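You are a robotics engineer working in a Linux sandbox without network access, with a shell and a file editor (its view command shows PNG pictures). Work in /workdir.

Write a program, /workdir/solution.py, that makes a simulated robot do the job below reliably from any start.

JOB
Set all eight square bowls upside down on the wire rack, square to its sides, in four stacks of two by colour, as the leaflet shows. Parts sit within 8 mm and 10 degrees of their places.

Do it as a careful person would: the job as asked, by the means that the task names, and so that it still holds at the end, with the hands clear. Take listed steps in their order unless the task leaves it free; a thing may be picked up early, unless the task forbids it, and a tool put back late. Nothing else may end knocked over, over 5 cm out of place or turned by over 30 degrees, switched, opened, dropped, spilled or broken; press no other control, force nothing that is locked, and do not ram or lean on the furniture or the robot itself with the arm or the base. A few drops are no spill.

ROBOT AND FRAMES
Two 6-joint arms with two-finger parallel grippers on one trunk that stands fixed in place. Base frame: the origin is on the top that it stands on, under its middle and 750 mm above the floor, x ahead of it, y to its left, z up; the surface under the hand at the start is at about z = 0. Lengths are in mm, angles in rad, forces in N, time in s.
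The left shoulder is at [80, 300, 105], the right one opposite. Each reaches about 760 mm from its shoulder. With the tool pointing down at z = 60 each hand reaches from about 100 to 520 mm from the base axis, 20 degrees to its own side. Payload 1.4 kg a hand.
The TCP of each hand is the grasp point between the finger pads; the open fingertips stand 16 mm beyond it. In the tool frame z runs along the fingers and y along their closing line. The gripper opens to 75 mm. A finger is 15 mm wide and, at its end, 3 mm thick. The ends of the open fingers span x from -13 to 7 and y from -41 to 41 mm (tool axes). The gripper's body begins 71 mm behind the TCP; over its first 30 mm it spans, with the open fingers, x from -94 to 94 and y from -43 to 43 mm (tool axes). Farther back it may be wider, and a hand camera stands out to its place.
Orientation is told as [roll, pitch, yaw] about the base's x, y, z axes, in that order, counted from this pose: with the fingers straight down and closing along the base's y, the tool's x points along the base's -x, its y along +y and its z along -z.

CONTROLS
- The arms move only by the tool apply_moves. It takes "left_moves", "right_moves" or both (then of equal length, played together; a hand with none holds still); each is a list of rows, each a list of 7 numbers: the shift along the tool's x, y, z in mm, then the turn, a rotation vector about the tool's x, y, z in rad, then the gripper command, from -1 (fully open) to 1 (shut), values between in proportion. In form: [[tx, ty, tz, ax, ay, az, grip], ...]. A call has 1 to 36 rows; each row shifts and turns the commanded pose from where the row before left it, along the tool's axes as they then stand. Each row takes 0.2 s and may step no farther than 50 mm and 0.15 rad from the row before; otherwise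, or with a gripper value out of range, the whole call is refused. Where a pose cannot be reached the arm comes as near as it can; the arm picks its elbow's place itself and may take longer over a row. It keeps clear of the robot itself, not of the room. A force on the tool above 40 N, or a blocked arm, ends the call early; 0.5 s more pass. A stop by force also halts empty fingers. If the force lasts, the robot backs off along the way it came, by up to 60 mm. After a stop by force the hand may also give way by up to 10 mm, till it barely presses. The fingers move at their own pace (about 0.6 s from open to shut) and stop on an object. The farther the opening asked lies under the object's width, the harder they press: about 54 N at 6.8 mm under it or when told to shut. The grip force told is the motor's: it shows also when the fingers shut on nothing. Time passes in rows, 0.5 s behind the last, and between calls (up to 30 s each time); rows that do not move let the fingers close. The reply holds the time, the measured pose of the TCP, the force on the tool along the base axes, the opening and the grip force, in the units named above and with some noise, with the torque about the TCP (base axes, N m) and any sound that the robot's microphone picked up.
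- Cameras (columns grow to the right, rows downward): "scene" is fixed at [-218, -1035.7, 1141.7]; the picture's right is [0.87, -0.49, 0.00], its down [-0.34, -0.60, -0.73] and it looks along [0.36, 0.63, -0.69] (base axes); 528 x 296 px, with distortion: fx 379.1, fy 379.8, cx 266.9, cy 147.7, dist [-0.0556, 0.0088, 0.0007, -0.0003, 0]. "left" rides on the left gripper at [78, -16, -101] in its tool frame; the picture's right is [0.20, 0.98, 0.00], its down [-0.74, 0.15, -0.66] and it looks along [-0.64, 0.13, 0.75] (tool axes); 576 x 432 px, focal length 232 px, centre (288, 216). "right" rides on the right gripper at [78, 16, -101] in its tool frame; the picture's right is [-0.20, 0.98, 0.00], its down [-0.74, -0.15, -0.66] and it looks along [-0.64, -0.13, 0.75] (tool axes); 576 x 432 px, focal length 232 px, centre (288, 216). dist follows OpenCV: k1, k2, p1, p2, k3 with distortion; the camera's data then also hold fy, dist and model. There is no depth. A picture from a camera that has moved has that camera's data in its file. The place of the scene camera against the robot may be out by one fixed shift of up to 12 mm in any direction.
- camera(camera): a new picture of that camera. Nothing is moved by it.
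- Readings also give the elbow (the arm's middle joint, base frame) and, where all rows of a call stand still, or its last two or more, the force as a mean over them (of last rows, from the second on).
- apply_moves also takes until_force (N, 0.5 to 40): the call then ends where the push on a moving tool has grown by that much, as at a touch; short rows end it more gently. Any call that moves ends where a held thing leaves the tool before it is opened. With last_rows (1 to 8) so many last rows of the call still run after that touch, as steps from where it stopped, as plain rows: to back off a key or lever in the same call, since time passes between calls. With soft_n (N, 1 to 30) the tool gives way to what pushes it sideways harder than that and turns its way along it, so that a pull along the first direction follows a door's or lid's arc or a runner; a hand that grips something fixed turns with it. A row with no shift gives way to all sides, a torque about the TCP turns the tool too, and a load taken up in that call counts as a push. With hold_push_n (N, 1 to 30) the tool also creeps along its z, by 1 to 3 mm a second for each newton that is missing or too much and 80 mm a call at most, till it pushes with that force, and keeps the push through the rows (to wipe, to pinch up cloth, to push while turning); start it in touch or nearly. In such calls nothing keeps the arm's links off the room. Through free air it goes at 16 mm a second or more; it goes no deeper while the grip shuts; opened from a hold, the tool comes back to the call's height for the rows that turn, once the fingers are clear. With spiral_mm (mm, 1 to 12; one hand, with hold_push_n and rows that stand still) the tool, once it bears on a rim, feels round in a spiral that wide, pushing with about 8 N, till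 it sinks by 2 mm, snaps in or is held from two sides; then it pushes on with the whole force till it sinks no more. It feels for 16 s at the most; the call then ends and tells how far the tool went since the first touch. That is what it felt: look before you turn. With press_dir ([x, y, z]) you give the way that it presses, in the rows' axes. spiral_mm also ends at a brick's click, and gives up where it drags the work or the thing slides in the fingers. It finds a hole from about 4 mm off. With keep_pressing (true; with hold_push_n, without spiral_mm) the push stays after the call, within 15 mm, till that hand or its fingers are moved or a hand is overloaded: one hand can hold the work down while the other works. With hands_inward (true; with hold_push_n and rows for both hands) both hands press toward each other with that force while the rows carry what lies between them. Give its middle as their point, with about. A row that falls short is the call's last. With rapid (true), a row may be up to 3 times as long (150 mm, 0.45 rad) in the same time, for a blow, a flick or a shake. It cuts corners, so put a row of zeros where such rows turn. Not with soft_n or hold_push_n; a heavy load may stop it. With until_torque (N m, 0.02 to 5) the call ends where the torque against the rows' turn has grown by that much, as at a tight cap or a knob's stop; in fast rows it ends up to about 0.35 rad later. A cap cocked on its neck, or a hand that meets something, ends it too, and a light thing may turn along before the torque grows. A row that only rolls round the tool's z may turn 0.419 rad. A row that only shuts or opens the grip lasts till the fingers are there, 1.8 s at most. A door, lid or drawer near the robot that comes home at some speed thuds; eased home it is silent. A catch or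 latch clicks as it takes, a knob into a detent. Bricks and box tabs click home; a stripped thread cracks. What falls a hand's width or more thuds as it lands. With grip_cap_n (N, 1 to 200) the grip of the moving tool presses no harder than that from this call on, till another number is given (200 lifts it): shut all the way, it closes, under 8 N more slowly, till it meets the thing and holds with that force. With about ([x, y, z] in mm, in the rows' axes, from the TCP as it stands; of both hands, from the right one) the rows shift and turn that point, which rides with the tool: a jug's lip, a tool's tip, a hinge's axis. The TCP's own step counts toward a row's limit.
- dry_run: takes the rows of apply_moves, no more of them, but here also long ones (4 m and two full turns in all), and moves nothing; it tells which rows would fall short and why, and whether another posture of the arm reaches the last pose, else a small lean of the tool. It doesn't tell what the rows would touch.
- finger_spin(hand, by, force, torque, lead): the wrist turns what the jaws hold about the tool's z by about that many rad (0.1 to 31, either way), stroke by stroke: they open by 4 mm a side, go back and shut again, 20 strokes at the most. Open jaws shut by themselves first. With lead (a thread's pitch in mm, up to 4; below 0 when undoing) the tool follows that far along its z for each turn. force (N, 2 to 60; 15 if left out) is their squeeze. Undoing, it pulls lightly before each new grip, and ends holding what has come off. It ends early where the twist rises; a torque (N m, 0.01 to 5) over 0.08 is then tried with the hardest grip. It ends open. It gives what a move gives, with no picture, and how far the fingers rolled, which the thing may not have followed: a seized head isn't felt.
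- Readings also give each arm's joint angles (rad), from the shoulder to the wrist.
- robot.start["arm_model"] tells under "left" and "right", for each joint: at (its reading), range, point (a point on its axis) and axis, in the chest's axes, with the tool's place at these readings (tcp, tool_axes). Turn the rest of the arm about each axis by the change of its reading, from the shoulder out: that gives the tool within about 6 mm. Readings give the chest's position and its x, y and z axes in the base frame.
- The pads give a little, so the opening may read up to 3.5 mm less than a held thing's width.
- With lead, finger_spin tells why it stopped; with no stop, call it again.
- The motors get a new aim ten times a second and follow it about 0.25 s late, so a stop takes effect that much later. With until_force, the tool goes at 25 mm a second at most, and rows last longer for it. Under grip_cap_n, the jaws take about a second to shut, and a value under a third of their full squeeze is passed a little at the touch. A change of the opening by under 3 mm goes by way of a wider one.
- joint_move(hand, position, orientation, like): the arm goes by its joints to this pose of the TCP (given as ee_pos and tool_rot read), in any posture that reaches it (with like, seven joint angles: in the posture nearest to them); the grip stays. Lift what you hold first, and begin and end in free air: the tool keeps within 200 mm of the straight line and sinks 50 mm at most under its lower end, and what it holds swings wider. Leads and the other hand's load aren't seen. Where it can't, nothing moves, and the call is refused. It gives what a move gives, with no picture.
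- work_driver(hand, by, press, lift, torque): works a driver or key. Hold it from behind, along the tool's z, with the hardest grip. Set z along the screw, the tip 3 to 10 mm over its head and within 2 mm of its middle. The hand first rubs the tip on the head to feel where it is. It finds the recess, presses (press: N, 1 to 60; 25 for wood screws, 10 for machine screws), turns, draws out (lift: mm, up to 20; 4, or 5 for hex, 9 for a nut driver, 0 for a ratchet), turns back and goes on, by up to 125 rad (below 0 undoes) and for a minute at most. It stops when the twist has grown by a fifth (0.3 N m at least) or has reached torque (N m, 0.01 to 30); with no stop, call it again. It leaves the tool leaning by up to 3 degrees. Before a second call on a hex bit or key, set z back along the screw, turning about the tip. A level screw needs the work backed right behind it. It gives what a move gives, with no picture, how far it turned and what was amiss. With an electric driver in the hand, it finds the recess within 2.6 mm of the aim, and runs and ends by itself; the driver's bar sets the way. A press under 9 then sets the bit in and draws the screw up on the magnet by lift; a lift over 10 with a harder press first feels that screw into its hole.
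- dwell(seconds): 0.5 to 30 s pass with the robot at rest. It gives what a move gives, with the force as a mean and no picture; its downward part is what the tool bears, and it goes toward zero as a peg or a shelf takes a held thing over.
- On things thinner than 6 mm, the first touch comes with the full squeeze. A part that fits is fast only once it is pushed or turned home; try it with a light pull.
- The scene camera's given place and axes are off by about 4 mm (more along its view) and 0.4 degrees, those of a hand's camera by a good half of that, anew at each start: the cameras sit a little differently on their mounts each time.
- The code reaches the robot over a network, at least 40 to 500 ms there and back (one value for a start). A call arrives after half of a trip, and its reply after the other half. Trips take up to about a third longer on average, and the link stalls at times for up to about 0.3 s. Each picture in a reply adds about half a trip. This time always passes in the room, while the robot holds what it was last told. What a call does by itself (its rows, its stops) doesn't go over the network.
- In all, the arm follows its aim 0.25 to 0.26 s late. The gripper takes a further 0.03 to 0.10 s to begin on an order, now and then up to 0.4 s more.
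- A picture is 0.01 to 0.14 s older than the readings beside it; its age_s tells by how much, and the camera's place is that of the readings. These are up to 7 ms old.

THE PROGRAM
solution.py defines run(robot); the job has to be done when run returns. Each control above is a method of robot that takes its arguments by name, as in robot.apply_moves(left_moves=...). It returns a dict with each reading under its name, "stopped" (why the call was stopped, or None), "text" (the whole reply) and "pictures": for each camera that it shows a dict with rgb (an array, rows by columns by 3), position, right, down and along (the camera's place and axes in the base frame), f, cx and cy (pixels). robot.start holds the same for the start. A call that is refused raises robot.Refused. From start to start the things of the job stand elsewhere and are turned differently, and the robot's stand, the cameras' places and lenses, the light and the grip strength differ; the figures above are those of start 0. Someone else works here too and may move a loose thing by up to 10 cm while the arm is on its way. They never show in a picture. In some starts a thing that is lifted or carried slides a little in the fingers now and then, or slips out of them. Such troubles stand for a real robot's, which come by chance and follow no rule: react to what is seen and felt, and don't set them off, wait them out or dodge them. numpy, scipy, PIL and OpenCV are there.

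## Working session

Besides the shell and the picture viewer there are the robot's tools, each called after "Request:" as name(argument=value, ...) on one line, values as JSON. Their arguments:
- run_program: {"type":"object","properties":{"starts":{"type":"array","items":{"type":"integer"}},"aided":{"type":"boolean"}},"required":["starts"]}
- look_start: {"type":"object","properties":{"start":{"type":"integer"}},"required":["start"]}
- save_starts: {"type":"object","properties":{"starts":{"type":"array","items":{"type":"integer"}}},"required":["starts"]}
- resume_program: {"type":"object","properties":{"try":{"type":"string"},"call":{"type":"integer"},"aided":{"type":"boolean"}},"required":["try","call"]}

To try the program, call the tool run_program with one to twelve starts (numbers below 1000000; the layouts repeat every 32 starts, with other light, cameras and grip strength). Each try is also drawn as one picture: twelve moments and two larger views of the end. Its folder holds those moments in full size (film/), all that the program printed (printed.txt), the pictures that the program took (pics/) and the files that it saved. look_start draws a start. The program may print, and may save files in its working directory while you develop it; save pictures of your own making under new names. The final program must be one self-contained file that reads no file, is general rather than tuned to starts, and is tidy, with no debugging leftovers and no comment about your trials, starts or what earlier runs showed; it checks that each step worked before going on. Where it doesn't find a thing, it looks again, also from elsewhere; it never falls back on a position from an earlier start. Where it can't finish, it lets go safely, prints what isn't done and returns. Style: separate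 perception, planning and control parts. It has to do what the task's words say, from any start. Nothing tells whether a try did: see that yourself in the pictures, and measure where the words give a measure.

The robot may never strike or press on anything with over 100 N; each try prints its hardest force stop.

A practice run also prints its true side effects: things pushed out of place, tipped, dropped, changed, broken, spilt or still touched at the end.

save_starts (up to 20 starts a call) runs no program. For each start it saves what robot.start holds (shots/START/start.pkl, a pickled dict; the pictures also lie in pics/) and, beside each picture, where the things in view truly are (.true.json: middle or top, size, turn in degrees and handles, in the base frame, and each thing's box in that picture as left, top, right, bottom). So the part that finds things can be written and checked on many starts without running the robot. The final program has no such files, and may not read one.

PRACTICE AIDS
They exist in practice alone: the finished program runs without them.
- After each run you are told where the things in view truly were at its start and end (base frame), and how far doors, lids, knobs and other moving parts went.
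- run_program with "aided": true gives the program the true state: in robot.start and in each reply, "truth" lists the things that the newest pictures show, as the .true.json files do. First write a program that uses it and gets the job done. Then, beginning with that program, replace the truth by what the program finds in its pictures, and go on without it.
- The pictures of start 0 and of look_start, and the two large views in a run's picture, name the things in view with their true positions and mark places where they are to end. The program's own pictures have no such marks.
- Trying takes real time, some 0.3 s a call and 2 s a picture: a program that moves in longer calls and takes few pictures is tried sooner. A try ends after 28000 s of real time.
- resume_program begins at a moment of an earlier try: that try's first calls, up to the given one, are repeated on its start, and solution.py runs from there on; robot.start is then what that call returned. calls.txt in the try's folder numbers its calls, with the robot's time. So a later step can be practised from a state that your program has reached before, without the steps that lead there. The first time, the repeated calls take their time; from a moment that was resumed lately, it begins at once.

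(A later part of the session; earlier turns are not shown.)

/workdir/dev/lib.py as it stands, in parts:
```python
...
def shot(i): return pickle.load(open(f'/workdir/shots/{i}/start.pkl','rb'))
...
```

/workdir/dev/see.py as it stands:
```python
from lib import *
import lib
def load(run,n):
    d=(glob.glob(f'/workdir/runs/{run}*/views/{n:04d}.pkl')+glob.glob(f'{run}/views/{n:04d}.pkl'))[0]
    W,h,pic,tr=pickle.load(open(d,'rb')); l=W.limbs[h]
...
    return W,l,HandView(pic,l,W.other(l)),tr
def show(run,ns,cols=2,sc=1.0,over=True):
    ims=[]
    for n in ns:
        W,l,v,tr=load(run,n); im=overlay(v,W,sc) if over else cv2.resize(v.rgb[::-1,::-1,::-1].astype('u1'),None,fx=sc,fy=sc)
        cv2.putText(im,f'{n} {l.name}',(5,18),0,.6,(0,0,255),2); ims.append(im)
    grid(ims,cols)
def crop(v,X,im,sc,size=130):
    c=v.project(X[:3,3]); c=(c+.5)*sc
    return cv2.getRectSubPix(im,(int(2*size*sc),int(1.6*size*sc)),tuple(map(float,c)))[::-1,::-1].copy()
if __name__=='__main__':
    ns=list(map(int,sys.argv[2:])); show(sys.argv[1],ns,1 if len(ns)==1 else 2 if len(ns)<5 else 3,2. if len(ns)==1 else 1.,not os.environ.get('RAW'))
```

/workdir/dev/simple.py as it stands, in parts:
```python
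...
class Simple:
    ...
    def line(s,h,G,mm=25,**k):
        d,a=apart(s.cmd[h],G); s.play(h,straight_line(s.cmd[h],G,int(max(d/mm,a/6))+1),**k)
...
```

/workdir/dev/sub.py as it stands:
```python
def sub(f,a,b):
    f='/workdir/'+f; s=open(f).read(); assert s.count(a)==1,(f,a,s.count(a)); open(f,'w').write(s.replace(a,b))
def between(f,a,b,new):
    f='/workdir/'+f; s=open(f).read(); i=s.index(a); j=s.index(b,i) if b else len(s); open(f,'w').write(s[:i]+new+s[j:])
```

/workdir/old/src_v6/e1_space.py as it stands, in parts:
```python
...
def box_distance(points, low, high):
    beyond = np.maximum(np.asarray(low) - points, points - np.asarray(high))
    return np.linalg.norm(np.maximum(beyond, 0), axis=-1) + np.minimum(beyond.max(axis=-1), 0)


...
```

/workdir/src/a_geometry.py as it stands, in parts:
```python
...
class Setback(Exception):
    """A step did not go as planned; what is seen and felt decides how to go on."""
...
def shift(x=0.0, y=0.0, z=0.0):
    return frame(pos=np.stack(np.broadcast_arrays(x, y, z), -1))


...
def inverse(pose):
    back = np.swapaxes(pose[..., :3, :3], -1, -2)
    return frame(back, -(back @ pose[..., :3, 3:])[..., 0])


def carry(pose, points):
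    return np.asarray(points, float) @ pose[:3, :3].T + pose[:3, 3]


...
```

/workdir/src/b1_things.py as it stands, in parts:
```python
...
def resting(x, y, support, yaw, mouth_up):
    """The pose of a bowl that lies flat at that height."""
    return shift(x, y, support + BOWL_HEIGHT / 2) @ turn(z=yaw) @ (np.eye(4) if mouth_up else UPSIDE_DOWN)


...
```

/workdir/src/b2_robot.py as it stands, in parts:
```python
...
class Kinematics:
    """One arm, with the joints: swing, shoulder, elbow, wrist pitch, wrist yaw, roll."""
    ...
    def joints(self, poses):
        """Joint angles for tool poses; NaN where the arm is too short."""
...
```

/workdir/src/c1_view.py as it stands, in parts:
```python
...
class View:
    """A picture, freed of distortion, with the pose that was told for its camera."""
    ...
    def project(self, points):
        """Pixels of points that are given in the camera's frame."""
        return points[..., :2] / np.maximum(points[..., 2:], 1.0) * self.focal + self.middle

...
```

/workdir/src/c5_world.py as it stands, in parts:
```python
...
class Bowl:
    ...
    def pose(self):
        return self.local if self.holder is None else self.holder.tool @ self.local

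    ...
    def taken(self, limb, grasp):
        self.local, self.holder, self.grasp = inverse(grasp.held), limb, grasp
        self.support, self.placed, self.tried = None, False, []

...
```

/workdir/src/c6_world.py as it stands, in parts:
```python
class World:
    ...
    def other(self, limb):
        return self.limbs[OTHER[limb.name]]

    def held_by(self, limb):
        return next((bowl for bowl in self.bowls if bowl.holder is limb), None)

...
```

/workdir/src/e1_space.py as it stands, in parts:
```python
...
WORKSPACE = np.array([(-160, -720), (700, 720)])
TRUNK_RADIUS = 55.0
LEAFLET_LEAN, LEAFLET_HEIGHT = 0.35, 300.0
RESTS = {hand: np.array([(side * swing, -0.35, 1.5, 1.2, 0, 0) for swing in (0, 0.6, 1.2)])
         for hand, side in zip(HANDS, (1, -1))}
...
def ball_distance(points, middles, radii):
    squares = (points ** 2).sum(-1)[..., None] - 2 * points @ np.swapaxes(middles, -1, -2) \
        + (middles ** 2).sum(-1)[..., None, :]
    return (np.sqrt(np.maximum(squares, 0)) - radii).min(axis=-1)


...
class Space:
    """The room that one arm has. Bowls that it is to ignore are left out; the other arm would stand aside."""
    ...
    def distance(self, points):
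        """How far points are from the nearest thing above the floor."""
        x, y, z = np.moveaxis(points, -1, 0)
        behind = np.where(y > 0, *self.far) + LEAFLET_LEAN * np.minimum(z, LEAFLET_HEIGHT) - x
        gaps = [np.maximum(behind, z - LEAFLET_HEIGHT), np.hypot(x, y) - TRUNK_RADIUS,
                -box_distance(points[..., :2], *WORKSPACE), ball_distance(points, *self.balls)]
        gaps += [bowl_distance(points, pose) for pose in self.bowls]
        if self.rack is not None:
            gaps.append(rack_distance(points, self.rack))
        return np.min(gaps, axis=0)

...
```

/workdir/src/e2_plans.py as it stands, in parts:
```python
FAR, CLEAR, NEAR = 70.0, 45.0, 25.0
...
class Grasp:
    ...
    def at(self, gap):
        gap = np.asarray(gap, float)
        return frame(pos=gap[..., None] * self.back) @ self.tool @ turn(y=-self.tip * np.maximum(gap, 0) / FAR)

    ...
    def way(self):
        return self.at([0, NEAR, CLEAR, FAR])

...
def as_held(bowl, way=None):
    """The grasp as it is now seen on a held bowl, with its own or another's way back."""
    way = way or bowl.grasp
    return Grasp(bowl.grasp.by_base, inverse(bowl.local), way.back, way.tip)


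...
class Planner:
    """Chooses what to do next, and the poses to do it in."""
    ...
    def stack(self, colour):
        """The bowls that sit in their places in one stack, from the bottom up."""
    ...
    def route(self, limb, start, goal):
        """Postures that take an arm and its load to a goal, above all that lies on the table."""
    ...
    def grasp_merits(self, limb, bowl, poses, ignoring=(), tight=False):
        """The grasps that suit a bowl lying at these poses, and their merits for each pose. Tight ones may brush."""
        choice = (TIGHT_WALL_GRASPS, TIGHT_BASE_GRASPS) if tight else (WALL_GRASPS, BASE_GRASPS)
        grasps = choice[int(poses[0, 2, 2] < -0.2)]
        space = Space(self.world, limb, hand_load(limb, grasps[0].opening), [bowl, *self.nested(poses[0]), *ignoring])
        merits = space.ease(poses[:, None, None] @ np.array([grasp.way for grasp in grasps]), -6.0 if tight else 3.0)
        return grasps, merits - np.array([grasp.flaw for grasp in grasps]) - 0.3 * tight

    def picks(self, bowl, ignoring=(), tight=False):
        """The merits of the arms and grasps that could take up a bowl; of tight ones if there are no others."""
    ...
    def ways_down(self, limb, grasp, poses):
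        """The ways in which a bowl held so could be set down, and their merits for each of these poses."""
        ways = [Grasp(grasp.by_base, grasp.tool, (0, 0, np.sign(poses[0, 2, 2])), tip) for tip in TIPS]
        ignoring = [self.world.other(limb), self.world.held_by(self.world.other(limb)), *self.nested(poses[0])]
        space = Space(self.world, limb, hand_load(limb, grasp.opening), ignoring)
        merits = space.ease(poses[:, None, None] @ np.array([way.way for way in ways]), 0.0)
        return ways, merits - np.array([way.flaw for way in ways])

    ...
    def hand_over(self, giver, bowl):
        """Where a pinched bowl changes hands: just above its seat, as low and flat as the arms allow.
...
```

```bash
cd /workdir; ls runs/039_start22 | head -20; cat dev/verd.py | head -30; for s in 22 29 28; do echo START $s; grep -E "==|PRINT|!!|PROV|hop|Trace" runs/039_start$s/trace.txt | cut -c1-75 | sed 's/  */ /g' | awk '{printf "%s | ", $0} NR%5==0{print ""}'; echo; done
```

```text
calls.txt
film
film.png
moves.jsonl
pics
printed.txt
solution.py
trace.txt
views
from see import *
import re
res=collections.defaultdict(list)
for d in sorted(glob.glob('/workdir/runs/035_*')):
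    run=d.split('/')[-1]; L=open(d+'/trace.txt').read().split('\n'); R=None
    rk=None
    for f in sorted(glob.glob(d+'/views/*.pkl'))[:8]:
        for t in pickle.load(open(f,'rb'))[3] or []:
            if 'rack' in t['name']: R=shift(*t['centre'][:2])@turn(z=np.radians(t['yaw']+90))
    for i,l in enumerate(L):
        m=re.search(r'== lower (\w+) (\w+)',l)
        if not m: continue
        ns=[]
        for k in L[i+1:i+40]:
            if '== take' in k or '== search' in k or 'recover' in k: break
            if re.search(r'rack \w+ True',k): ns.append(int(k.split()[0]))
        if len(ns)<2: continue
        ns=ns[:2]; vs=[]; trs=[]
        for n in ns:
            W,_,v,tr=load(run,n); W.sight_rack(v); vs.append(v); trs+=[t for t in tr or [] if 'square' in t['name']]
            if n==ns[0]: W0=W
        b=[b for b in W0.bowls if b.colour==m[2] and b.support is None and W0.on_rack(b)]
        if not b or not trs: continue
        b=max(b,key=lambda b:b.middle[2]); p=carry(inverse(W.rack),b.middle)
        t=max([t for t in trs if np.linalg.norm(carry(inverse(R),t['centre'])-p)<25],key=lambda t:t['centre'][2],default=None)
        if t is None: continue
        c=carry(inverse(R),t['centre']); inner=W0.nested_under(b)
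        if inner is not None and c[2]<176: continue
        def note(k,f):
            P=inverse(W.rack)@f.pose; r=(*(P[:3,3]-c),np.degrees(np.arccos(P[2,2]))-t['tilt'],f.matched,f.seen); res[k].append(r)
START 22
 21 65.1 == search |  27 80.2 == take blue |  40 99.5 == hand_over left blue |  69 146.9 !! apply_moves 35.7 67.0 stopped in row 7 (right hand): the held |  69 146.9 PRINT the blue bowl has slipped from the right hand | 
 69 146.9 PRINT stopped in row 7 (right hand): the held thing left the too |  69 146.9 == recover |  74 153.2 == inspect |  78 160.0 == take blue |  97 188.3 hop [ 15. -73. -2.] turn 5 up 0 | 
 98 190.7 == lower right blue  | 103 196.7 == inspect | 107 204.2 == take pink | 119 221.4 == set_down left pink | 125 234.7 == take pink | 
136 256.8 == hand_over right pink | 161 300.2 == lower left pink  | 168 308.0 == inspect | 172 317.3 == take green | 179 331.2 PRINT the green bowl is not seen where it was | 
179 331.2 == recover | 180 333.4 == take green | 188 341.1 PRINT the green bowl is not seen where it was | 188 341.1 == recover | 189 343.2 == take green | 
209 367.2 PRINT the fingers found no hold on the green bowl | 209 367.2 == recover | 211 371.1 == take green | 216 376.3 PRINT the green bowl is not seen where it was | 216 376.3 == recover | 
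217 378.9 == inspect | 221 389.2 == take green | 231 404.1 == hand_over left green | 245 433.9 == lower right green  | 250 439.8 == inspect | 
254 447.6 == take yellow | 265 467.1 == hand_over right yellow | 292 513.8 == lower left yellow  | 298 521.1 == inspect | 302 530.4 == take blue | 
313 547.1 == set_down right blue | 320 563.2 == take blue | 330 585.3 == hand_over left blue | 344 613.0 == lower right blue  | 349 618.6 == inspect | 
353 627.6 == take pink | 364 651.3 == hand_over right pink | 393 701.5 == lower left pink  | 400 710.2 == inspect | 404 720.7 == take green | 
415 741.0 == hand_over left green | 443 786.2 == lower right green  | 449 794.0 == inspect | 453 803.9 == take yellow | 462 817.9 == set_down left yellow | 
468 832.6 == take yellow | 480 854.5 == hand_over right yellow | 504 891.9 PRINT the fingers found no hold on the yellow bowl | 504 891.9 == recover | 508 897.1 == hand_over right yellow | 
527 928.4 == lower left yellow  | 533 934.7 == inspect | 539 952.5 PRINT all eight bowls are in their places | 
START 29
 22 73.5 == search |  34 105.2 == take blue |  44 120.8 == hand_over left blue |  57 144.5 !! apply_moves 4.7 67.4 stopped in row 1 (right hand): the held  |  57 144.5 PRINT stopped in row 1 (right hand): the held thing left the too | 
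 57 144.5 == recover |  64 152.5 == hand_over left blue |  79 178.8 == lower right blue  |  84 183.9 == inspect |  88 191.6 == take pink | 
 98 207.5 == hand_over right pink | 112 235.3 == lower left pink  | 117 240.8 == inspect | 121 248.9 == take green | 131 266.6 == hand_over left green | 
145 294.4 == lower right green  | 150 300.2 == inspect | 154 307.3 == take yellow | 165 326.2 == hand_over right yellow | 179 352.3 == lower left yellow  | 
184 357.7 == inspect | 188 365.2 == take blue | 197 378.6 == set_down right blue | 203 389.3 == take blue | 211 399.8 == set_down right blue | 
217 410.9 == take blue | 225 421.4 == set_down right blue | 231 433.0 == take blue | 240 442.2 == set_down right blue | 246 455.1 == take blue | 
257 477.7 == hand_over left blue | 273 511.0 == lower right blue  | 279 517.7 == inspect | 283 525.5 == take pink | 294 540.7 == set_down left pink | 
300 553.1 == take pink | 308 561.4 == set_down left pink | 314 574.5 == take pink | 322 584.6 == set_down left pink | 328 596.4 == take pink | 
339 607.5 == set_down left pink | 345 619.3 == take pink | 355 629.9 == set_down left pink | 361 642.3 == take pink | 370 656.6 == set_down left pink | 
376 667.1 == take pink | 385 677.0 == set_down left pink | 391 688.7 == take pink | 399 696.7 == set_down left pink | 405 706.6 == take pink | 
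413 714.9 == set_down left pink | 419 725.3 == take pink | 427 735.8 == set_down left pink | 433 747.6 == take pink | 441 758.0 == set_down left pink | 
447 769.5 == take pink | 456 778.6 == set_down left pink | 462 789.7 == take pink | 471 798.9 == set_down left pink | 477 811.5 == take pink | 
485 822.0 == set_down left pink | 491 834.2 == take pink | 499 844.4 == set_down left pink | 505 855.9 == take pink | 513 866.4 == set_down left pink | 
520 881.8 == take pink | 530 900.0 == hand_over right pink | 543 923.0 !! apply_moves 66.9 6.9 stopped in row 1 (left hand): the held t | 543 923.0 PRINT stopped in row 1 (left hand): the held thing left the tool | 543 923.0 == recover | 
550 935.2 == hand_over right pink | 565 959.5 == lower left pink  | 571 966.1 == inspect | 575 978.0 == take green | 584 992.9 == set_down right green | 
591 1009.8 == take green | 602 1029.5 == hand_over left green | 615 1053.3 !! apply_moves 6.4 67.4 stopped in row 1 (right hand): the held  | 615 1053.3 PRINT stopped in row 1 (right hand): the held thing left the too | 615 1053.3 == recover | 
622 1060.7 == hand_over left green | 640 1092.9 == lower right green  | 650 1110.2 == inspect | 654 1117.7 == take yellow | 666 1138.9 == set_down left yellow | 
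672 1150.6 == take yellow | 681 1161.7 == set_down left yellow | 689 1180.0 == take yellow | 701 1198.5 == hand_over right yellow | 716 1225.0 !! apply_moves 67.5 3.3 stopped in row 1 (left hand): the held t | 
716 1225.0 PRINT stopped in row 1 (left hand): the held thing left the tool | 716 1225.0 == recover | 723 1232.3 == hand_over right yellow | 737 1251.1 !! apply_moves 67.1 5.5 stopped in row 1 (left hand): the held t | 737 1251.1 PRINT stopped in row 1 (left hand): the held thing left the tool | 
737 1251.1 == recover | 744 1258.5 == hand_over right yellow | 758 1278.6 !! apply_moves 67.0 5.3 stopped in row 1 (left hand): the held t | 758 1278.6 PRINT stopped in row 1 (left hand): the held thing left the tool | 758 1278.6 == recover | 
765 1286.0 == hand_over right yellow | 780 1310.2 == lower left yellow  | 786 1316.5 == inspect | 792 1332.1 PRINT all eight bowls are in their places | 
START 28
 21 57.9 == search |  47 116.5 == take blue |  57 128.9 == hand_over left blue |  78 160.5 == lower right blue  |  83 165.9 == inspect | 
 87 173.0 == take pink |  95 186.0 PRINT the pink bowl lies elsewhere than planned |  95 186.0 == recover |  97 188.6 == take pink | 106 198.9 == hand_over right pink | 
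132 237.9 == lower left pink  | 139 245.0 == inspect | 143 251.3 == take green | 154 268.5 == hand_over left green | 169 295.7 == lower right green  | 
177 310.9 == inspect | 181 315.9 == take yellow | 192 331.3 == hand_over right yellow | 210 362.3 == lower left yellow  | 217 368.8 == inspect | 
221 375.0 == take blue | 230 387.1 == set_down right blue | 236 399.8 == take blue | 246 417.4 == hand_over left blue | 274 457.5 == lower right blue  | 
281 464.4 == inspect | 285 476.0 == take pink | 295 489.6 == set_down left pink | 302 504.6 == take pink | 314 526.9 == hand_over right pink | 
341 565.2 == lower left pink  | 348 571.8 == inspect | 352 584.5 == take green | 361 600.7 == set_down right green | 367 613.4 == take green | 
379 635.2 == hand_over left green | 393 656.9 !! apply_moves 5.7 66.9 stopped in row 1 (right hand): the held  | 393 656.9 PRINT stopped in row 1 (right hand): the held thing left the too | 393 656.9 == recover | 400 664.0 == hand_over left green | 
414 682.3 !! apply_moves 4.2 67.7 stopped in row 1 (right hand): the held  | 414 682.3 PRINT stopped in row 1 (right hand): the held thing left the too | 414 682.3 == recover | 417 684.7 PRINT a move was refused: it found no way there; nothing moved | 421 689.1 == hand_over left green | 
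447 723.6 == lower right green  | 453 729.3 == inspect | 458 742.8 == take yellow | 470 761.4 == hand_over right yellow | 498 803.3 == lower left yellow  | 
505 809.6 == inspect | 511 824.5 PRINT all eight bowls are in their places | 
```

```bash
cd /workdir; grep -E "^ *(29[0-9]|3[0-6][0-9]|51[0-9]|52[0-9]) " runs/039_start29/trace.txt | grep -E "trk.*pink|==|route" | cut -c1-150 | head -50; cat dev/see.py | head -30
```

```text
294  540.7   trk left pink True m 0.96 s 0.89 n1 est [-58.1 420.6  90.3] tilt 2 err [-4.1  0.6  3.3] ttilt 2 ('inhand', [-1.5, -0.3, 0.0, 2.0, -0.3, 1
294  540.7 == set_down left pink
296  547.5   trk left pink True m 0.96 s 0.89 n1 est [-200.8   70.2   91.1] tilt 1 err [-0.8 -0.8  5.1] ttilt 1 ('inhand', [-1.7, -0.3, 0.2, 2.5, -0.5
300  553.1   trk left pink True m 1.00 s 0.65 n1 est [-200.    64.7   26.1] tilt 1 err [-2.  -1.3  4.1] ttilt 0 0.0
300  553.1 == take pink
302  554.8   trk left pink True m 0.99 s 0.56 n1 est [-199.7   65.1   25.7] tilt 0 err [-1.7 -0.9  3.7] ttilt 0 0.0
304  556.8   trk left pink True m 0.97 s 0.88 n1 est [-200.2   64.2   25.9] tilt 1 err [-2.2 -1.8  3.9] ttilt 0 0.0
308  561.4   trk left pink True m 0.99 s 0.88 n1 est [-201.    90.4   91.4] tilt 2 err [-1.  -0.6  5.4] ttilt 1 ('inhand', [-0.0, -0.3, 1.5, 2.4, -0.6
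308  561.4 == set_down left pink
310  569.4   trk left pink True m 0.95 s 0.88 n1 est [-149.6  425.8   93.3] tilt 0 err [-2.6  2.8  4.3] ttilt 2 ('inhand', [-0.2, -0.0, 1.7, 3.1, 0.0,
314  574.5   trk left pink True m 1.00 s 0.65 n1 est [-150.7  425.9   23.9] tilt 0 err [-1.7  2.9  1.9] ttilt 0 0.0
314  574.5 == take pink
316  578.1   trk left pink True m 0.88 s 1.00 n1 est [-151.9  424.2   23.2] tilt 0 err [-2.9  1.2  1.2] ttilt 0 0.0
318  580.0   trk left pink True m 0.90 s 0.96 n1 est [-151.7  424.1   24.3] tilt 1 err [-2.7  1.1  2.3] ttilt 0 0.0
322  584.6   trk left pink True m 0.96 s 0.83 n1 est [-159.3  445.2   89.9] tilt 2 err [-3.3  0.2  3.9] ttilt 0 ('inhand', [-0.6, 0.1, 1.3, 1.9, -0.9,
322  584.6 == set_down left pink
324  591.1   trk left pink True m 1.00 s 0.83 n1 est [ 27.5 341.6  91.8] tilt 0 err [-0.5  2.6  1.8] ttilt 1 ('inhand', [-0.6, 0.0, 1.0, 1.5, -0.6, 2.
328  596.4   trk left pink True m 1.00 s 1.00 n1 est [ 29.  343.8  23.7] tilt 0 err [-2.   4.8  1.7] ttilt 0 0.0
328  596.4 == take pink
330  598.1   trk left pink True m 1.00 s 1.00 n1 est [ 28.4 342.8  23.8] tilt 1 err [-2.6  3.8  1.8] ttilt 0 0.0
334  601.9   trk left pink True m 1.00 s 0.95 n1 est [ 28.9 343.3  23.4] tilt 0 err [-2.1  4.3  1.4] ttilt 0 0.0
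339  607.5   trk left pink True m 1.00 s 0.82 n1 est [  6.5 342.8  88.4] tilt 1 err [-0.5  4.8  1.4] ttilt 0 ('inhand', [0.6, 0.0, 1.1, 1.3, 0.0, 1.7]
339  607.5 == set_down left pink
341  614.1   trk left pink True m 1.00 s 0.82 n1 est [ 17.5 365.2  93.1] tilt 1 err [-0.5  3.2  2.1] ttilt 1 ('inhand', [0.7, 0.1, 1.0, 1.3, -0.1, 1.6
345  619.3   trk left pink True m 0.99 s 1.00 n1 est [ 21.5 363.6  23.8] tilt 0 err [-1.5  2.6  1.8] ttilt 0 0.0
345  619.3 == take pink
347  621.5   trk left pink True m 1.00 s 0.60 n1 est [ 21.2 363.9  23.8] tilt 0 err [-1.8  2.9  1.8] ttilt 0 0.0
350  624.5   trk left pink True m 1.00 s 0.97 n1 est [ 20.8 364.9  24. ] tilt 0 err [-2.2  3.9  2. ] ttilt 0 0.0
355  629.9   trk left pink True m 0.91 s 0.88 n1 est [ -0.8 365.8  90.8] tilt 1 err [-0.8  4.8  2.8] ttilt 1 ('inhand', [0.9, 0.0, 0.9, 1.9, 1.2, 1.1]
355  629.9 == set_down left pink
357  636.9   trk left pink True m 1.00 s 0.88 n1 est [-103.1  406.1   94.2] tilt 1 err [-3.1  2.1  3.2] ttilt 1 ('inhand', [0.1, -0.2, 2.9, 3.0, 0.2, 
361  642.3   trk left pink True m 0.96 s 0.67 n1 est [-102.1  400.8   24. ] tilt 1 err [-2.1  1.8  2. ] ttilt 0 0.0
361  642.3 == take pink
363  648.6   trk left pink True m 1.00 s 1.00 n1 est [-102.5  402.4   24.1] tilt 1 err [-2.5  3.4  2.1] ttilt 0 0.0
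366  651.5   trk left pink True m 1.00 s 0.95 n1 est [-103.1  402.8   24.6] tilt 1 err [-3.1  3.8  2.6] ttilt 0 0.0
513  866.4   trk left pink True m 0.99 s 0.82 n1 est [  2.8 366.1  88.4] tilt 2 err [-1.2  3.1  2.4] ttilt 1 ('inhand', [0.5, 0.1, 2.1, 1.1, -0.3, 2.3
513  866.4 == set_down left pink
516  876.6   trk left pink True m 0.98 s 0.83 n1 est [-194.6 -145.9   98.5] tilt 0 err [-3.6 -1.9  4.5] ttilt 2 ('inhand', [0.8, 0.2, 2.5, 1.8, -1.2, 
520  881.8   trk left pink True m 0.99 s 0.95 n1 est [-195.1 -144.2   27. ] tilt 1 err [-2.1 -2.2  5. ] ttilt 0 0.0
520  881.8 == take pink
524  893.4   trk right pink True m 0.98 s 1.00 n1 est [-194.3 -143.6   24.4] tilt 0 err [-1.3 -1.6  2.4] ttilt 0 0.0
526  895.4   trk right pink True m 0.99 s 0.94 n1 est [-195.1 -143.1   24.6] tilt 0 err [-2.1 -1.1  2.6] ttilt 0 0.0
from lib import *
import lib
def load(run,n):
    d=(glob.glob(f'/workdir/runs/{run}*/views/{n:04d}.pkl')+glob.glob(f'{run}/views/{n:04d}.pkl'))[0]
    W,h,pic,tr=pickle.load(open(d,'rb')); l=W.limbs[h]
    W.views=collections.deque(maxlen=6); W.__dict__.setdefault('lost',[])
    for b in W.bowls: [b.__dict__.setdefault(k,v) for k,v in dict(given_up=False,matched=1,shifts=0,from_rack=False).items()]
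    return W,l,HandView(pic,l,W.other(l)),tr
def show(run,ns,cols=2,sc=1.0,over=True):
    ims=[]
    for n in ns:
        W,l,v,tr=load(run,n); im=overlay(v,W,sc) if over else cv2.resize(v.rgb[::-1,::-1,::-1].astype('u1'),None,fx=sc,fy=sc)
        cv2.putText(im,f'{n} {l.name}',(5,18),0,.6,(0,0,255),2); ims.append(im)
    grid(ims,cols)
def crop(v,X,im,sc,size=130):
    c=v.project(X[:3,3]); c=(c+.5)*sc
    return cv2.getRectSubPix(im,(int(2*size*sc),int(1.6*size*sc)),tuple(map(float,c)))[::-1,::-1].copy()
if __name__=='__main__':
    ns=list(map(int,sys.argv[2:])); show(sys.argv[1],ns,1 if len(ns)==1 else 2 if len(ns)<5 else 3,2. if len(ns)==1 else 1.,not os.environ.get('RAW'))
```

View /workdir/runs/039_start29/film.png

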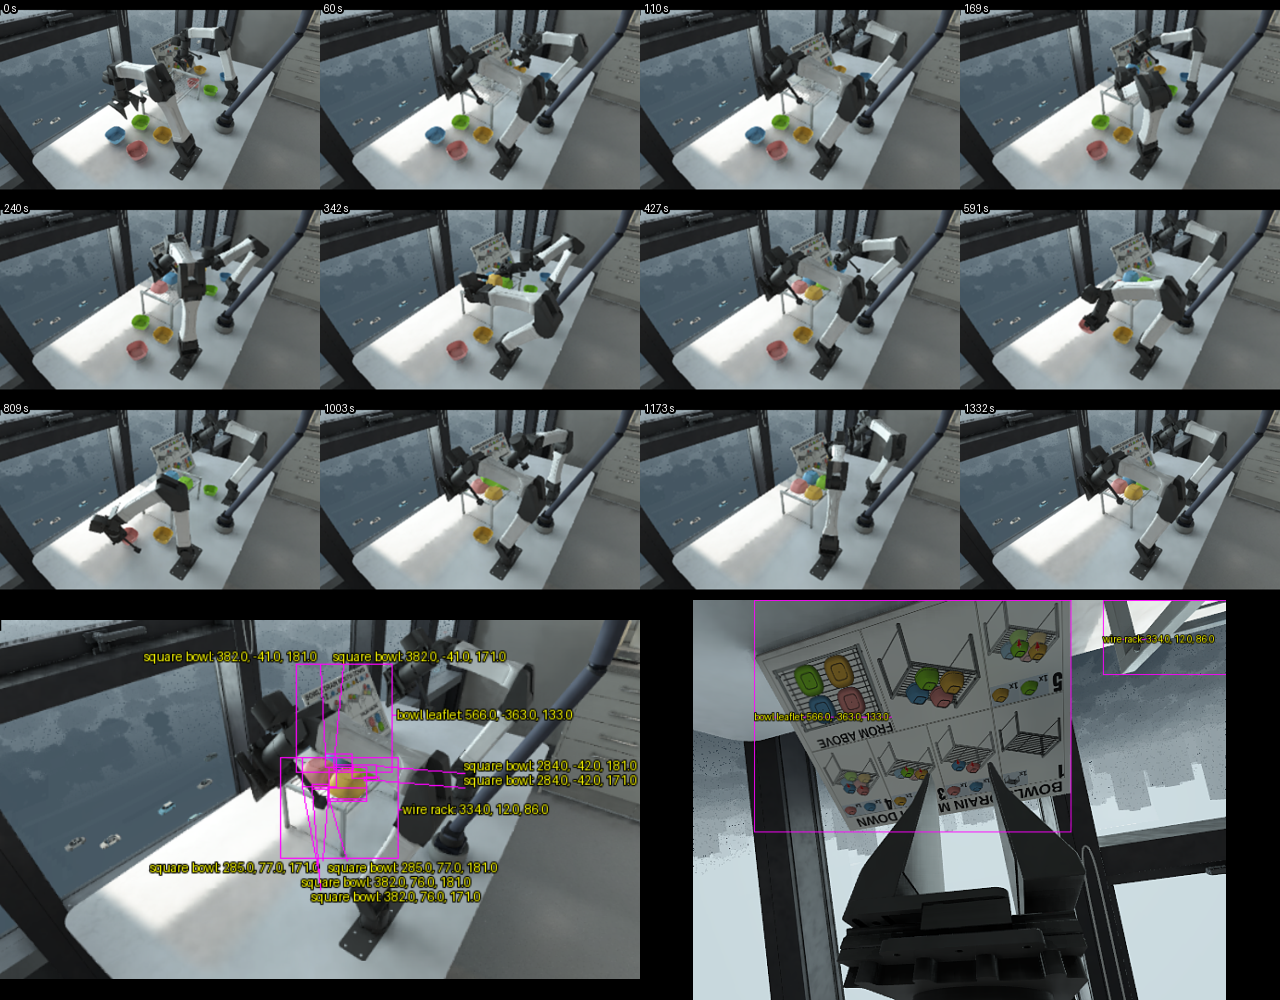

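```bash
cd /workdir/dev; cat > /tmp/sp.py <<'E'
import sys; sys.path.insert(0,'/workdir/dev')
from see import *
import matplotlib; 
for run,n in (('039_start29',294),('039_start29',197),('039_start29',666),('039_start28',295)):
    W,l,v,tr=load(run,n); P=Planner(W); b=W.held_by(l); t=W.other(l)
    x,y,yaw=P.random.uniform((20,-300,-np.pi),(330,300,np.pi),(8000,3)).T
    space=Space(W,l,None,[t]); free=np.minimum(space.distance(np.c_[x,y,0*x+30]),np.hypot(x-l.model.base[0],y-l.model.base[1])-70)
    k=free>72; poses=resting(x,y,0.,yaw,True)[k]; x,y,free=x[k],y[k],free[k]
    t0=time.time(); ways,m=P.ways_down(l,as_held(b),poses); m=m.max(1); t1=time.time(); k=m>-1
    s=P.grasp_merits(t,b,poses[k],[l])[1].max(1); t2=time.time()
    print(run,n,l.name,len(poses),k.sum(),(s>-1).sum(),round(t1-t0,2),round(t2-t1,2))
    o=np.argsort(-(np.minimum(m[k],s)))[:6]
    print(np.c_[x[k],y[k],free[k],m[k],s][o].round(2))
E
sed -i 's/import matplotlib; //' /tmp/sp.py; python /tmp/sp.py
```

```text
039_start29 294 left 1050 54 22 0.47 0.07
[[  61.22 -130.61   89.24    0.8     0.43]
 [  91.31  -88.59   72.23    0.61    0.39]
 [  45.52 -154.88   82.63    0.36    0.51]
 [  77.82 -149.13   88.44    0.51    0.34]
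 [  82.85 -105.5    79.14    0.8     0.29]
 [  60.33 -129.98   88.3     0.24    0.3 ]]
039_start29 197 right 1044 27 6 0.26 0.03
[[  65.33 -154.2    75.9     0.35    0.46]
 [  55.73 -147.33   82.73    0.24    0.61]
 [  36.69 -152.33   79.5     0.46    0.18]
 [  61.92 -146.58   83.43    0.15    0.51]
 [ 150.61  127.02   75.45    0.42    0.07]
 [ 144.06  125.99   82.01    0.51    0.03]]
039_start29 666 left 1891 156 21 0.53 0.13
[[  73.16  119.09   84.77    0.52    0.57]
 [  81.06  106.47   78.82    0.47    0.34]
 [  90.27 -103.33   82.2     0.38    0.32]
 [  93.35  -97.16   79.74    0.29    0.52]
 [  84.91  -97.1    73.99    0.48    0.29]
 [  79.64  124.97   93.19    0.2     0.41]]
039_start28 295 left 1693 269 240 0.49 0.53
[[ 193.19  -69.89   83.46    0.73    0.7 ]
 [ 126.76  -36.94   77.04    0.75    0.7 ]
 [ 194.3   -66.85   82.39    0.7     0.7 ]
 [ 124.12  -43.25   76.44    0.75    0.7 ]
 [ 192.18 -117.98   83.87    0.71    0.69]
 [ 184.72 -219.12   85.31    0.64    0.68]]
```

```bash
cd /workdir/dev; cat > /tmp/pl.py <<'E'
import sys; sys.path.insert(0,'/workdir/dev')
from lib import *
ims=[]
for i in (0,29,6,13):
    st=shot(i); v=View(st['pictures']['scene'])
    if not ims: print(Kinematics(st,'left').base)
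    y,x=np.meshgrid(np.linspace(500,-500,700),np.linspace(350,-150,350))
    P=np.stack([x,y,0*x+5],-1)
    px=v.project(carry(inverse(v.pose),P.reshape(-1,3))).reshape(350,700,2).astype(np.float32)
    im=cv2.remap(v.rgb,px,None,cv2.INTER_CUBIC).clip(0,255).astype(np.uint8)
    for yy in range(-500,501,100): cv2.line(im,(int((500-yy)*.7),0),(int((500-yy)*.7),350),(255,0,0),1)
    for xx in range(-100,301,100): cv2.line(im,(0,int((350-xx)*.7)),(700,int((350-xx)*.7)),(255,0,0) if xx else (0,0,255),1)
    ims.append(im)
cv2.imwrite('/tmp/a.png',np.vstack([np.hstack(ims[:2]),np.hstack(ims[2:])])[...,::-1])
E
python /tmp/pl.py
```

```text
[ 60. 300. 105.]
```

View /tmp/a.png

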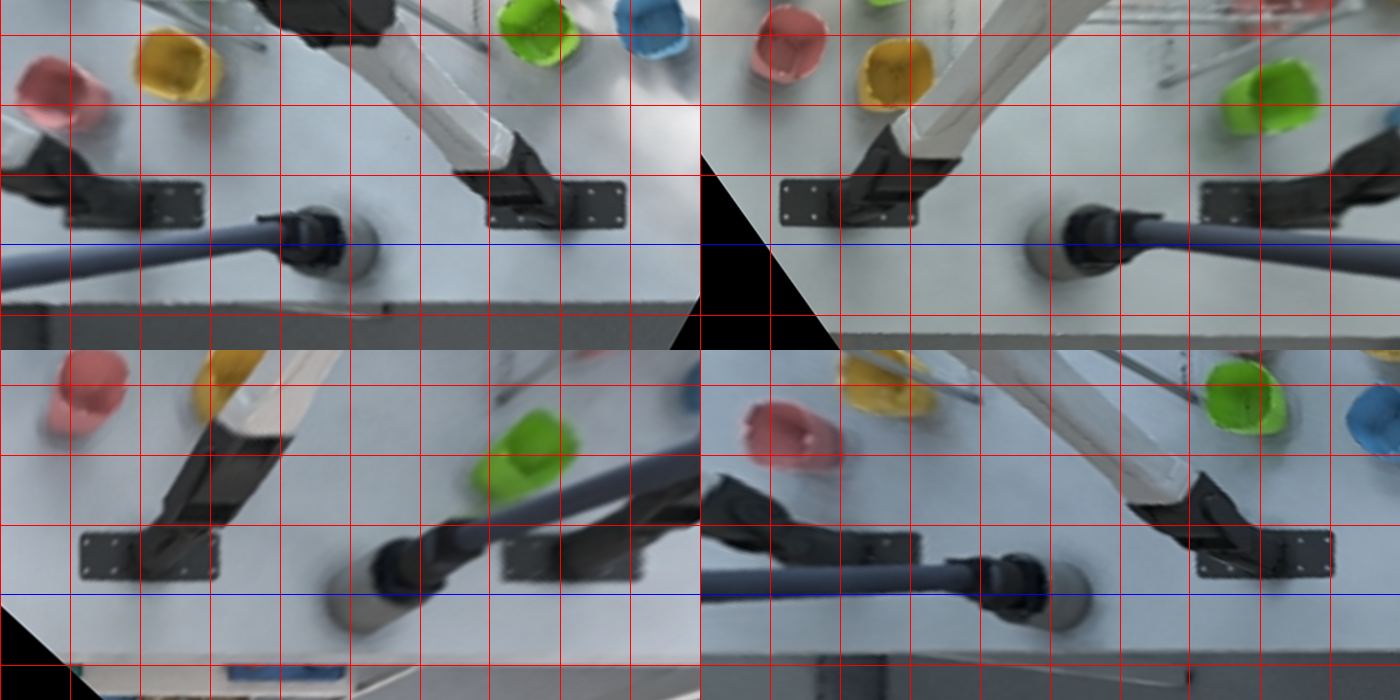

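```bash
cd /workdir/dev; python - <<'E'
import sub
sub.sub('src/e1_space.py','''TRUNK_RADIUS = 55.0
''','''TRUNK_RADIUS = 55.0
BASE_PLATE = np.array([(25, 200, 0), (92, 400, 15)])
''')
sub.sub('src/e1_space.py','''                -box_distance(points[..., :2], *WORKSPACE), ball_distance(points, *self.balls)]''','''                box_distance(np.stack([x, np.abs(y), z], -1), *BASE_PLATE),
                -box_distance(points[..., :2], *WORKSPACE), ball_distance(points, *self.balls)]''')
E
cat > /tmp/sp.py <<'E'
import sys; sys.path.insert(0,'/workdir/dev')
from see import *
for run,n in (('039_start29',294),('039_start29',197)):
  for g in WALL_GRASPS[:6]:
    W,l,v,tr=load(run,n); P=Planner(W); b=W.held_by(l); t=W.other(l); b.taken(l,g)
    x,y,yaw=P.random.uniform((45,-220,-np.pi),(300,220,np.pi),(9000,3)).T
    space=Space(W,l,None,[t]); free=np.minimum(space.distance(np.c_[x,y,0*x+30]),np.hypot(x-l.model.base[0],y-l.model.base[1])-70)
    k=free>66; poses=resting(x,y,0.,yaw,True)[k]; x,y,free=x[k],y[k],free[k]
    t0=time.time(); ways,m=P.ways_down(l,as_held(b),poses); m=m.max(1); t1=time.time(); k=m>-1
    s=P.grasp_merits(t,b,poses[k],[l])[1].max(1); t2=time.time()
    o=np.argsort(-(np.minimum(m[k],s)))[:2]
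    print(l.name,round(g.flaw,2),len(poses),k.sum(),(s>-1).sum(),round(t1-t0,2),round(t2-t1,2),np.c_[x[k],y[k],free[k],m[k],s][o].round(2).tolist())
E
python /tmp/sp.py
```

```text
left 0.15 1708 91 36 1.15 0.2 [[69.22, 108.54, 73.73, 0.6, 0.49], [76.43, 114.13, 82.36, 0.44, 0.52]]
left 0.0 1708 116 35 0.82 0.32 [[74.68, -98.41, 68.54, 0.75, 0.48], [77.23, -122.93, 78.52, 0.75, 0.47]]
left 0.0 1708 109 29 0.94 0.24 [[88.81, -96.52, 76.17, 0.63, 0.52], [74.68, -98.41, 68.54, 0.56, 0.48]]
left 0.28 1708 58 9 0.78 0.1 [[81.47, 98.19, 72.58, 0.61, 0.28], [159.06, 131.89, 66.98, 0.63, 0.23]]
left 0.13 1708 46 7 1.05 0.08 [[81.47, 98.19, 72.58, 0.3, 0.28], [79.95, 91.29, 66.35, 0.69, 0.18]]
left 0.13 1708 47 12 0.73 0.09 [[161.43, -108.69, 69.35, 0.62, 0.62], [163.99, -94.68, 66.52, 0.44, 0.64]]
right 0.15 1708 50 8 0.72 0.09 [[74.08, -101.46, 70.62, 0.49, 0.64], [78.67, -95.57, 68.79, 0.38, 0.7]]
right 0.0 1708 49 10 0.7 0.09 [[78.67, -95.57, 68.79, 0.36, 0.7], [155.45, -137.17, 75.82, 0.38, 0.33]]
right 0.0 1708 51 10 0.71 0.1 [[52.07, -135.03, 66.68, 0.33, 0.59], [71.8, -133.17, 68.5, 0.33, 0.67]]
right 0.28 1708 93 32 0.64 0.2 [[78.67, -95.57, 68.79, 0.69, 0.7], [67.67, -100.73, 66.35, 0.65, 0.7]]
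right 0.13 1708 109 37 0.83 0.27 [[74.94, 119.4, 81.98, 0.75, 0.63], [81.97, -89.75, 66.55, 0.47, 0.6]]
right 0.13 1708 111 32 1.02 0.28 [[74.68, -98.41, 68.54, 0.51, 0.46], [46.75, 129.84, 71.74, 0.59, 0.42]]
```

```bash
cd /workdir/dev; python - <<'E'
import sub
sub.between('src/e2_plans.py','    def spot(self, limb, bowl):','    def hand_over(self, giver, bowl):','''    def free_spots(self, limb, mouth_up):
        """Poses on the table with room for a bowl, most of them where both arms reach, and how roomy they are."""
        x, y, yaw = np.vstack([self.random.uniform((45, -side, -np.pi), (ahead, side, np.pi), (count, 3))
                               for ahead, side, count in ((560, 520, 3000), (300, 220, 9000))]).T
        own_base = np.hypot(x - limb.model.base[0], y - limb.model.base[1]) - 70
        free = np.minimum(Space(self.world, limb, None, [self.world.other(limb)]).distance(np.c_[x, y, 0 * x + 30]), own_base)
        roomy = np.minimum(free, 110) / 80 - 0.4 * (x < 120)
        return resting(x, y, 0.0, yaw, mouth_up)[free > 68], roomy[free > 68]

    def spot(self, limb, bowl):
        """A free pose on the table, and the way down to it, from where the arm that needs the bowl can take it."""
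        placer, mouth_up = self.placer(bowl), not bowl.grasp.by_base
        taker = self.world.other(placer) if mouth_up else placer
        poses, roomy = self.free_spots(limb, mouth_up)
        for height in (0, 12, 35):
            ways, merits = self.ways_down(limb, as_held(bowl), shift(z=height) @ poses)
            if np.sum(merits.max(axis=1) > -1) > 20:
                break
        reach = np.linalg.norm(poses[:, :3, 3] - taker.model.base, axis=1)
        first = np.minimum(merits.max(axis=1), 0.8) + roomy - reach / 1500 - 2 * (reach > 560)
        chosen = np.argsort(-first)[:400]
        second = self.grasp_merits(taker, bowl, poses[chosen], [self.world.other(taker)])[1].max(axis=1)
        best = chosen[np.argmax(first[chosen] + 1.5 * np.maximum(second, -3))]
        if merits[best].max() < -1:
            raise Setback(f"there is no spot to set the {bowl.colour} bowl down")
        return shift(z=height) @ poses[best], ways[merits[best].argmax()]

''')
E
sed -n '/def spot(/,/def hand_over/p' ../src/e2_plans.py | tail -4; cat > /tmp/sp.py <<'E'
import sys,re; sys.path.insert(0,'/workdir/dev')
from see import *
for run in ('039_start29','039_start28','039_start23','039_start22'):
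  ns=[int(l.split()[0]) for l in open(f'/workdir/runs/{run}/trace.txt') if '== set_down' in l]
  for n in ns[:2]+ns[4:6]+ns[-3:] if len(ns)>5 else ns:
    W,l,v,tr=load(run,n); P=Planner(W); b=W.held_by(l); t=W.other(l)
    t0=time.time(); pose,way=P.spot(l,b); t1=time.time()
    try: P.route(l,l.joints,l.model.joints(pose@way.at(FAR))); ok='route'
    except NoWay: ok='NOWAY'
    b.holder=None; b.local=pose; l.joints=RESTS[l.name][-1]; o=P.picks(b); k=max(o,key=o.get)
    try: P.route(k[0],k[0].joints,k[0].model.joints(pose@k[1].at(FAR))); ok+=' route'
    except NoWay: ok+=' NOWAY'
    print(run,n,l.name,pose[:3,3].round(),round(t1-t0,1),k[0].name,round(o[k],2),ok)
E
python /tmp/sp.py
```

```text
            raise Setback(f"there is no spot to set the {bowl.colour} bowl down")
        return shift(z=height) @ poses[best], ways[merits[best].argmax()]

    def hand_over(self, giver, bowl):
039_start29 197 right [153. 112.  22.] 2.0 left 1.01 route route
039_start29 211 right [152. 101.  22.] 1.9 left 1.12 route route
039_start29 294 left [ 89. -97.  22.] 1.4 right 1.04 route route
039_start29 308 left [ 89. -97.  22.] 1.5 right 1.04 route route
039_start29 584 right [156.  90.  22.] 1.2 left 1.11 route route
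039_start29 666 left [  84. -108.   22.] 1.4 right 0.97 route route
039_start29 681 left [ 249. -310.   22.] 1.4 right 1.14 NOWAY route
039_start28 230 right [134.  76.  22.] 2.6 left 1.19 route route
039_start28 295 left [187. -87.  22.] 2.6 right 1.3 route route
039_start28 361 right [166.   4.  22.] 2.1 left 1.21 route route
039_start23 181 right [130.  96.  22.] 2.8 left 1.16 route route
039_start23 232 left [155. -33.  22.] 2.4 right 1.3 route route
039_start23 283 right [168.  80.  22.] 3.2 left 1.2 route route
039_start23 336 left [155. -33.  22.] 3.1 right 1.3 route route
039_start22 119 left [155.   0.  22.] 2.6 right 1.3 route route
039_start22 313 right [169.   6.  22.] 2.6 left 1.21 route route
039_start22 462 left [139. -82.  22.] 3.2 right 1.3 route route
```

```bash
cd /workdir/dev; python - <<'E'
import sub
sub.sub('src/e2_plans.py','''        reach = np.linalg.norm(poses[:, :3, 3] - taker.model.base, axis=1)
''','''        reach = np.max([np.linalg.norm(poses[:, :3, 3] - arm.model.base, axis=1) for arm in (limb, taker)], axis=0)
''')
E
grep -E "^ *(17[0-9]|18[0-9]|19[0-9]|20[0-9]|21[0-9]|22[0-9]|23[01]) " ../runs/039_start22/trace.txt | grep -vE "trk.*(blue|yellow)" | cut -c1-150 | head -90
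```

```text
170  311.8   rack left True 0.149 seen 0.60 [-2.1  1.2 -1.6  0.5  0.2  0.1] [396.94 -40.22  -0.01]
170  311.8   trk left pink True m 0.97 s 1.00 n1 est [ 47.8  63.9 172.9] tilt 178 err [-2.2  0.9  0.9] ttilt 179 None
172  317.3   rack right True 0.159 seen 0.56 [-0.6 -0.4  0.8 -0.   0.1  0.1] [396.8  -40.56  -0.01]
172  317.3   trk right pink True m 0.97 s 1.00 n1 est [ 48.8  61.9 171.9] tilt 179 err [-1.2 -1.1 -0.1] ttilt 179 None
172  317.3   std right pink True 2 m 0.96 s 1.00 est [ 50.   63.5 170.4] tilt 179 err [ 0.   0.5 -1.6] ttilt 179
172  317.3   trk right pink None m 0.63 s 0.49 n8 est [  36.3 -256.1   30. ] tilt 5 err [ 1.3 12.9  8. ] ttilt 0 None
172  317.3   trk right green True m 0.84 s 0.56 n2 est [ 69.4 233.4  52.2] tilt 160 err [ -7.6 -20.6  30.2] ttilt 0 None
172  317.3 == take green
174  323.2   grip left 75.0 75.1 0.0 [1.4, -0.5, -0.7] 1.0s other 35.9
177  329.4   trk left green None m 0.24 s 0.90 n2 est [ 69.4 233.4  52.2] tilt 160 err [ -7.6 -20.6  30.2] ttilt 0 None
178  331.2   settle left 0 [1.3 0.4] [1.3 0.4] [0.6, 2.4, 4.0]
179  331.2   trk left green None m 0.22 s 1.00 n2 est [ 69.4 233.4  52.2] tilt 160 err [ -7.6 -20.6  30.2] ttilt 0 None
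179  331.2 PRINT the green bowl is not seen where it was
179  331.2 == recover
180  333.4 == take green
183  336.4   trk left green None m 0.27 s 0.82 n2 est [ 69.4 233.4  52.2] tilt 160 err [ -7.6 -20.6  30.2] ttilt 0 None
187  341.1   settle left 3 [3.8 0.6] [0.9 0.4] [5.0, -0.9, 3.1]
188  341.1   trk left green None m 0.20 s 1.00 n2 est [ 69.4 233.4  52.2] tilt 160 err [ -7.6 -20.6  30.2] ttilt 0 None
188  341.1 PRINT the green bowl is not seen where it was
188  341.1 == recover
189  343.2 == take green
192  346.2   trk left green None m 0.16 s 0.77 n2 est [ 69.4 233.4  52.2] tilt 160 err [ -7.6 -20.6  30.2] ttilt 0 None
193  348.0   settle left 0 [1.7 0.5] [1.7 0.5] [-4.5, 2.0, -0.9]
194  348.0   trk left green None m 0.11 s 1.00 n2 est [ 69.4 233.4  52.2] tilt 160 err [ -7.6 -20.6  30.2] ttilt 0 None
196  351.1   grip left 67.0 66.9 0.1 [-3.1, -0.1, -0.7] 1.1s other 35.9
197  352.6   relax left 66.9 0.1 [2.0, 0.9, 0.3]
198  353.8   grip left 75.0 75.1 0.0 [-1.6, -1.1, 0.5] 1.2s other 35.9
200  356.1   grip left 67.0 67.0 0.1 [-0.1, 1.2, 2.1] 1.1s other 35.9
201  357.5   relax left 67.0 0.1 [-3.1, 0.7, 1.4]
202  358.8   grip left 75.0 74.9 0.1 [-0.4, 0.0, 0.3] 1.3s other 35.9
204  360.9   grip left 67.0 66.9 0.1 [-0.1, 2.2, 2.2] 1.0s other 35.9
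205  362.3   relax left 66.9 0.1 [-0.4, 0.6, -1.0]
206  363.5   grip left 75.0 75.0 0.2 [-0.7, 0.6, 0.2] 1.2s other 35.9
208  365.9   grip left 67.0 67.1 0.0 [-0.5, 1.4, 1.7] 1.2s other 35.9
209  367.2   relax left 67.1 0.1 [-1.8, 1.0, -0.9]
209  367.2 PRINT the fingers found no hold on the green bowl
209  367.2 == recover
210  368.4   grip left 75.0 74.9 0.1 [-1.0, 1.7, 1.1] 1.2s other 35.9
211  371.1 == take green
214  374.3   trk left green None m 0.12 s 0.71 n2 est [ 69.4 233.4  52.2] tilt 160 err [ -7.6 -20.6  30.2] ttilt 0 None
215  376.3   settle left 0 [1.1 0.3] [1.1 0.3] [-8.2, 1.0, -2.2]
216  376.3   trk left green False m 0.08 s 0.93 n2 est [ 69.4 233.4  52.2] tilt 160 err [ -7.6 -20.6  30.2] ttilt 0 None
216  376.3   new left green m 0.92 s 1.00 est [ 76.3 254.8  22.6] tilt 0 err [-0.7  0.8  0.6] ttilt 0 0.0
216  376.3 PRINT the green bowl is not seen where it was
216  376.3 == recover
217  378.9 == inspect
219  385.6   rack left True 0.166 seen 0.64 [ 0.1  1.7  1.1  0.2  0.1 -0.3] [396.71 -40.5   -0.01]
219  385.6   trk left pink True m 0.98 s 1.00 n1 est [ 49.   64.2 171.2] tilt 180 err [-1.   1.2 -0.8] ttilt 179 149.4
221  389.2   rack right True 0.155 seen 0.60 [-1.5  0.6  0.7 -0.3  0.   0.2] [396.61 -40.27  -0.01]
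221  389.2   trk right pink True m 0.94 s 1.00 n1 est [ 48.6  62.  172.4] tilt 180 err [-1.4 -1.   0.4] ttilt 179 149.4
221  389.2   trk right pink True m 0.98 s 1.00 n1 est [  38.  -268.3   18.2] tilt 4 err [ 3.   0.7 -3.8] ttilt 0 None
221  389.2 == take green
223  394.2   grip left 36.0 35.9 0.1 [-2.5, 1.2, -3.6] 1.2s other 35.9
225  396.9   trk left green True m 0.99 s 0.58 n1 est [ 76.2 257.1  22.5] tilt 1 err [-0.8  3.1  0.5] ttilt 0 0.0
226  399.1   settle left 0 [1.8 0.6] [1.8 0.6] [0.7, 0.7, 2.1]
227  399.1   trk left green True m 0.92 s 0.93 n1 est [ 75.4 254.8  22.8] tilt 1 err [-1.6  0.8  0.8] ttilt 0 0.0
228  400.9   settle left 0 [1.6 0.2] [1.6 0.2] [1.2, 0.1, 3.8]
229  402.1   grip left 0.0 2.4 51.6 [-1.6, 0.1, 2.7] 1.2s other 35.9
231  404.1   trk left green True m 0.94 s 0.88 n1 est [ 82.2 274.5  80.4] tilt 1 err [-0.8  2.5  1.4] ttilt 2 ('inhand', [0.2, -0.2, 0.4, 0.8, 0.3, 1.
231  404.1 == hand_over left green
231  404.1   plan tilt 127 [-11.  14.  48.] turn 73
```

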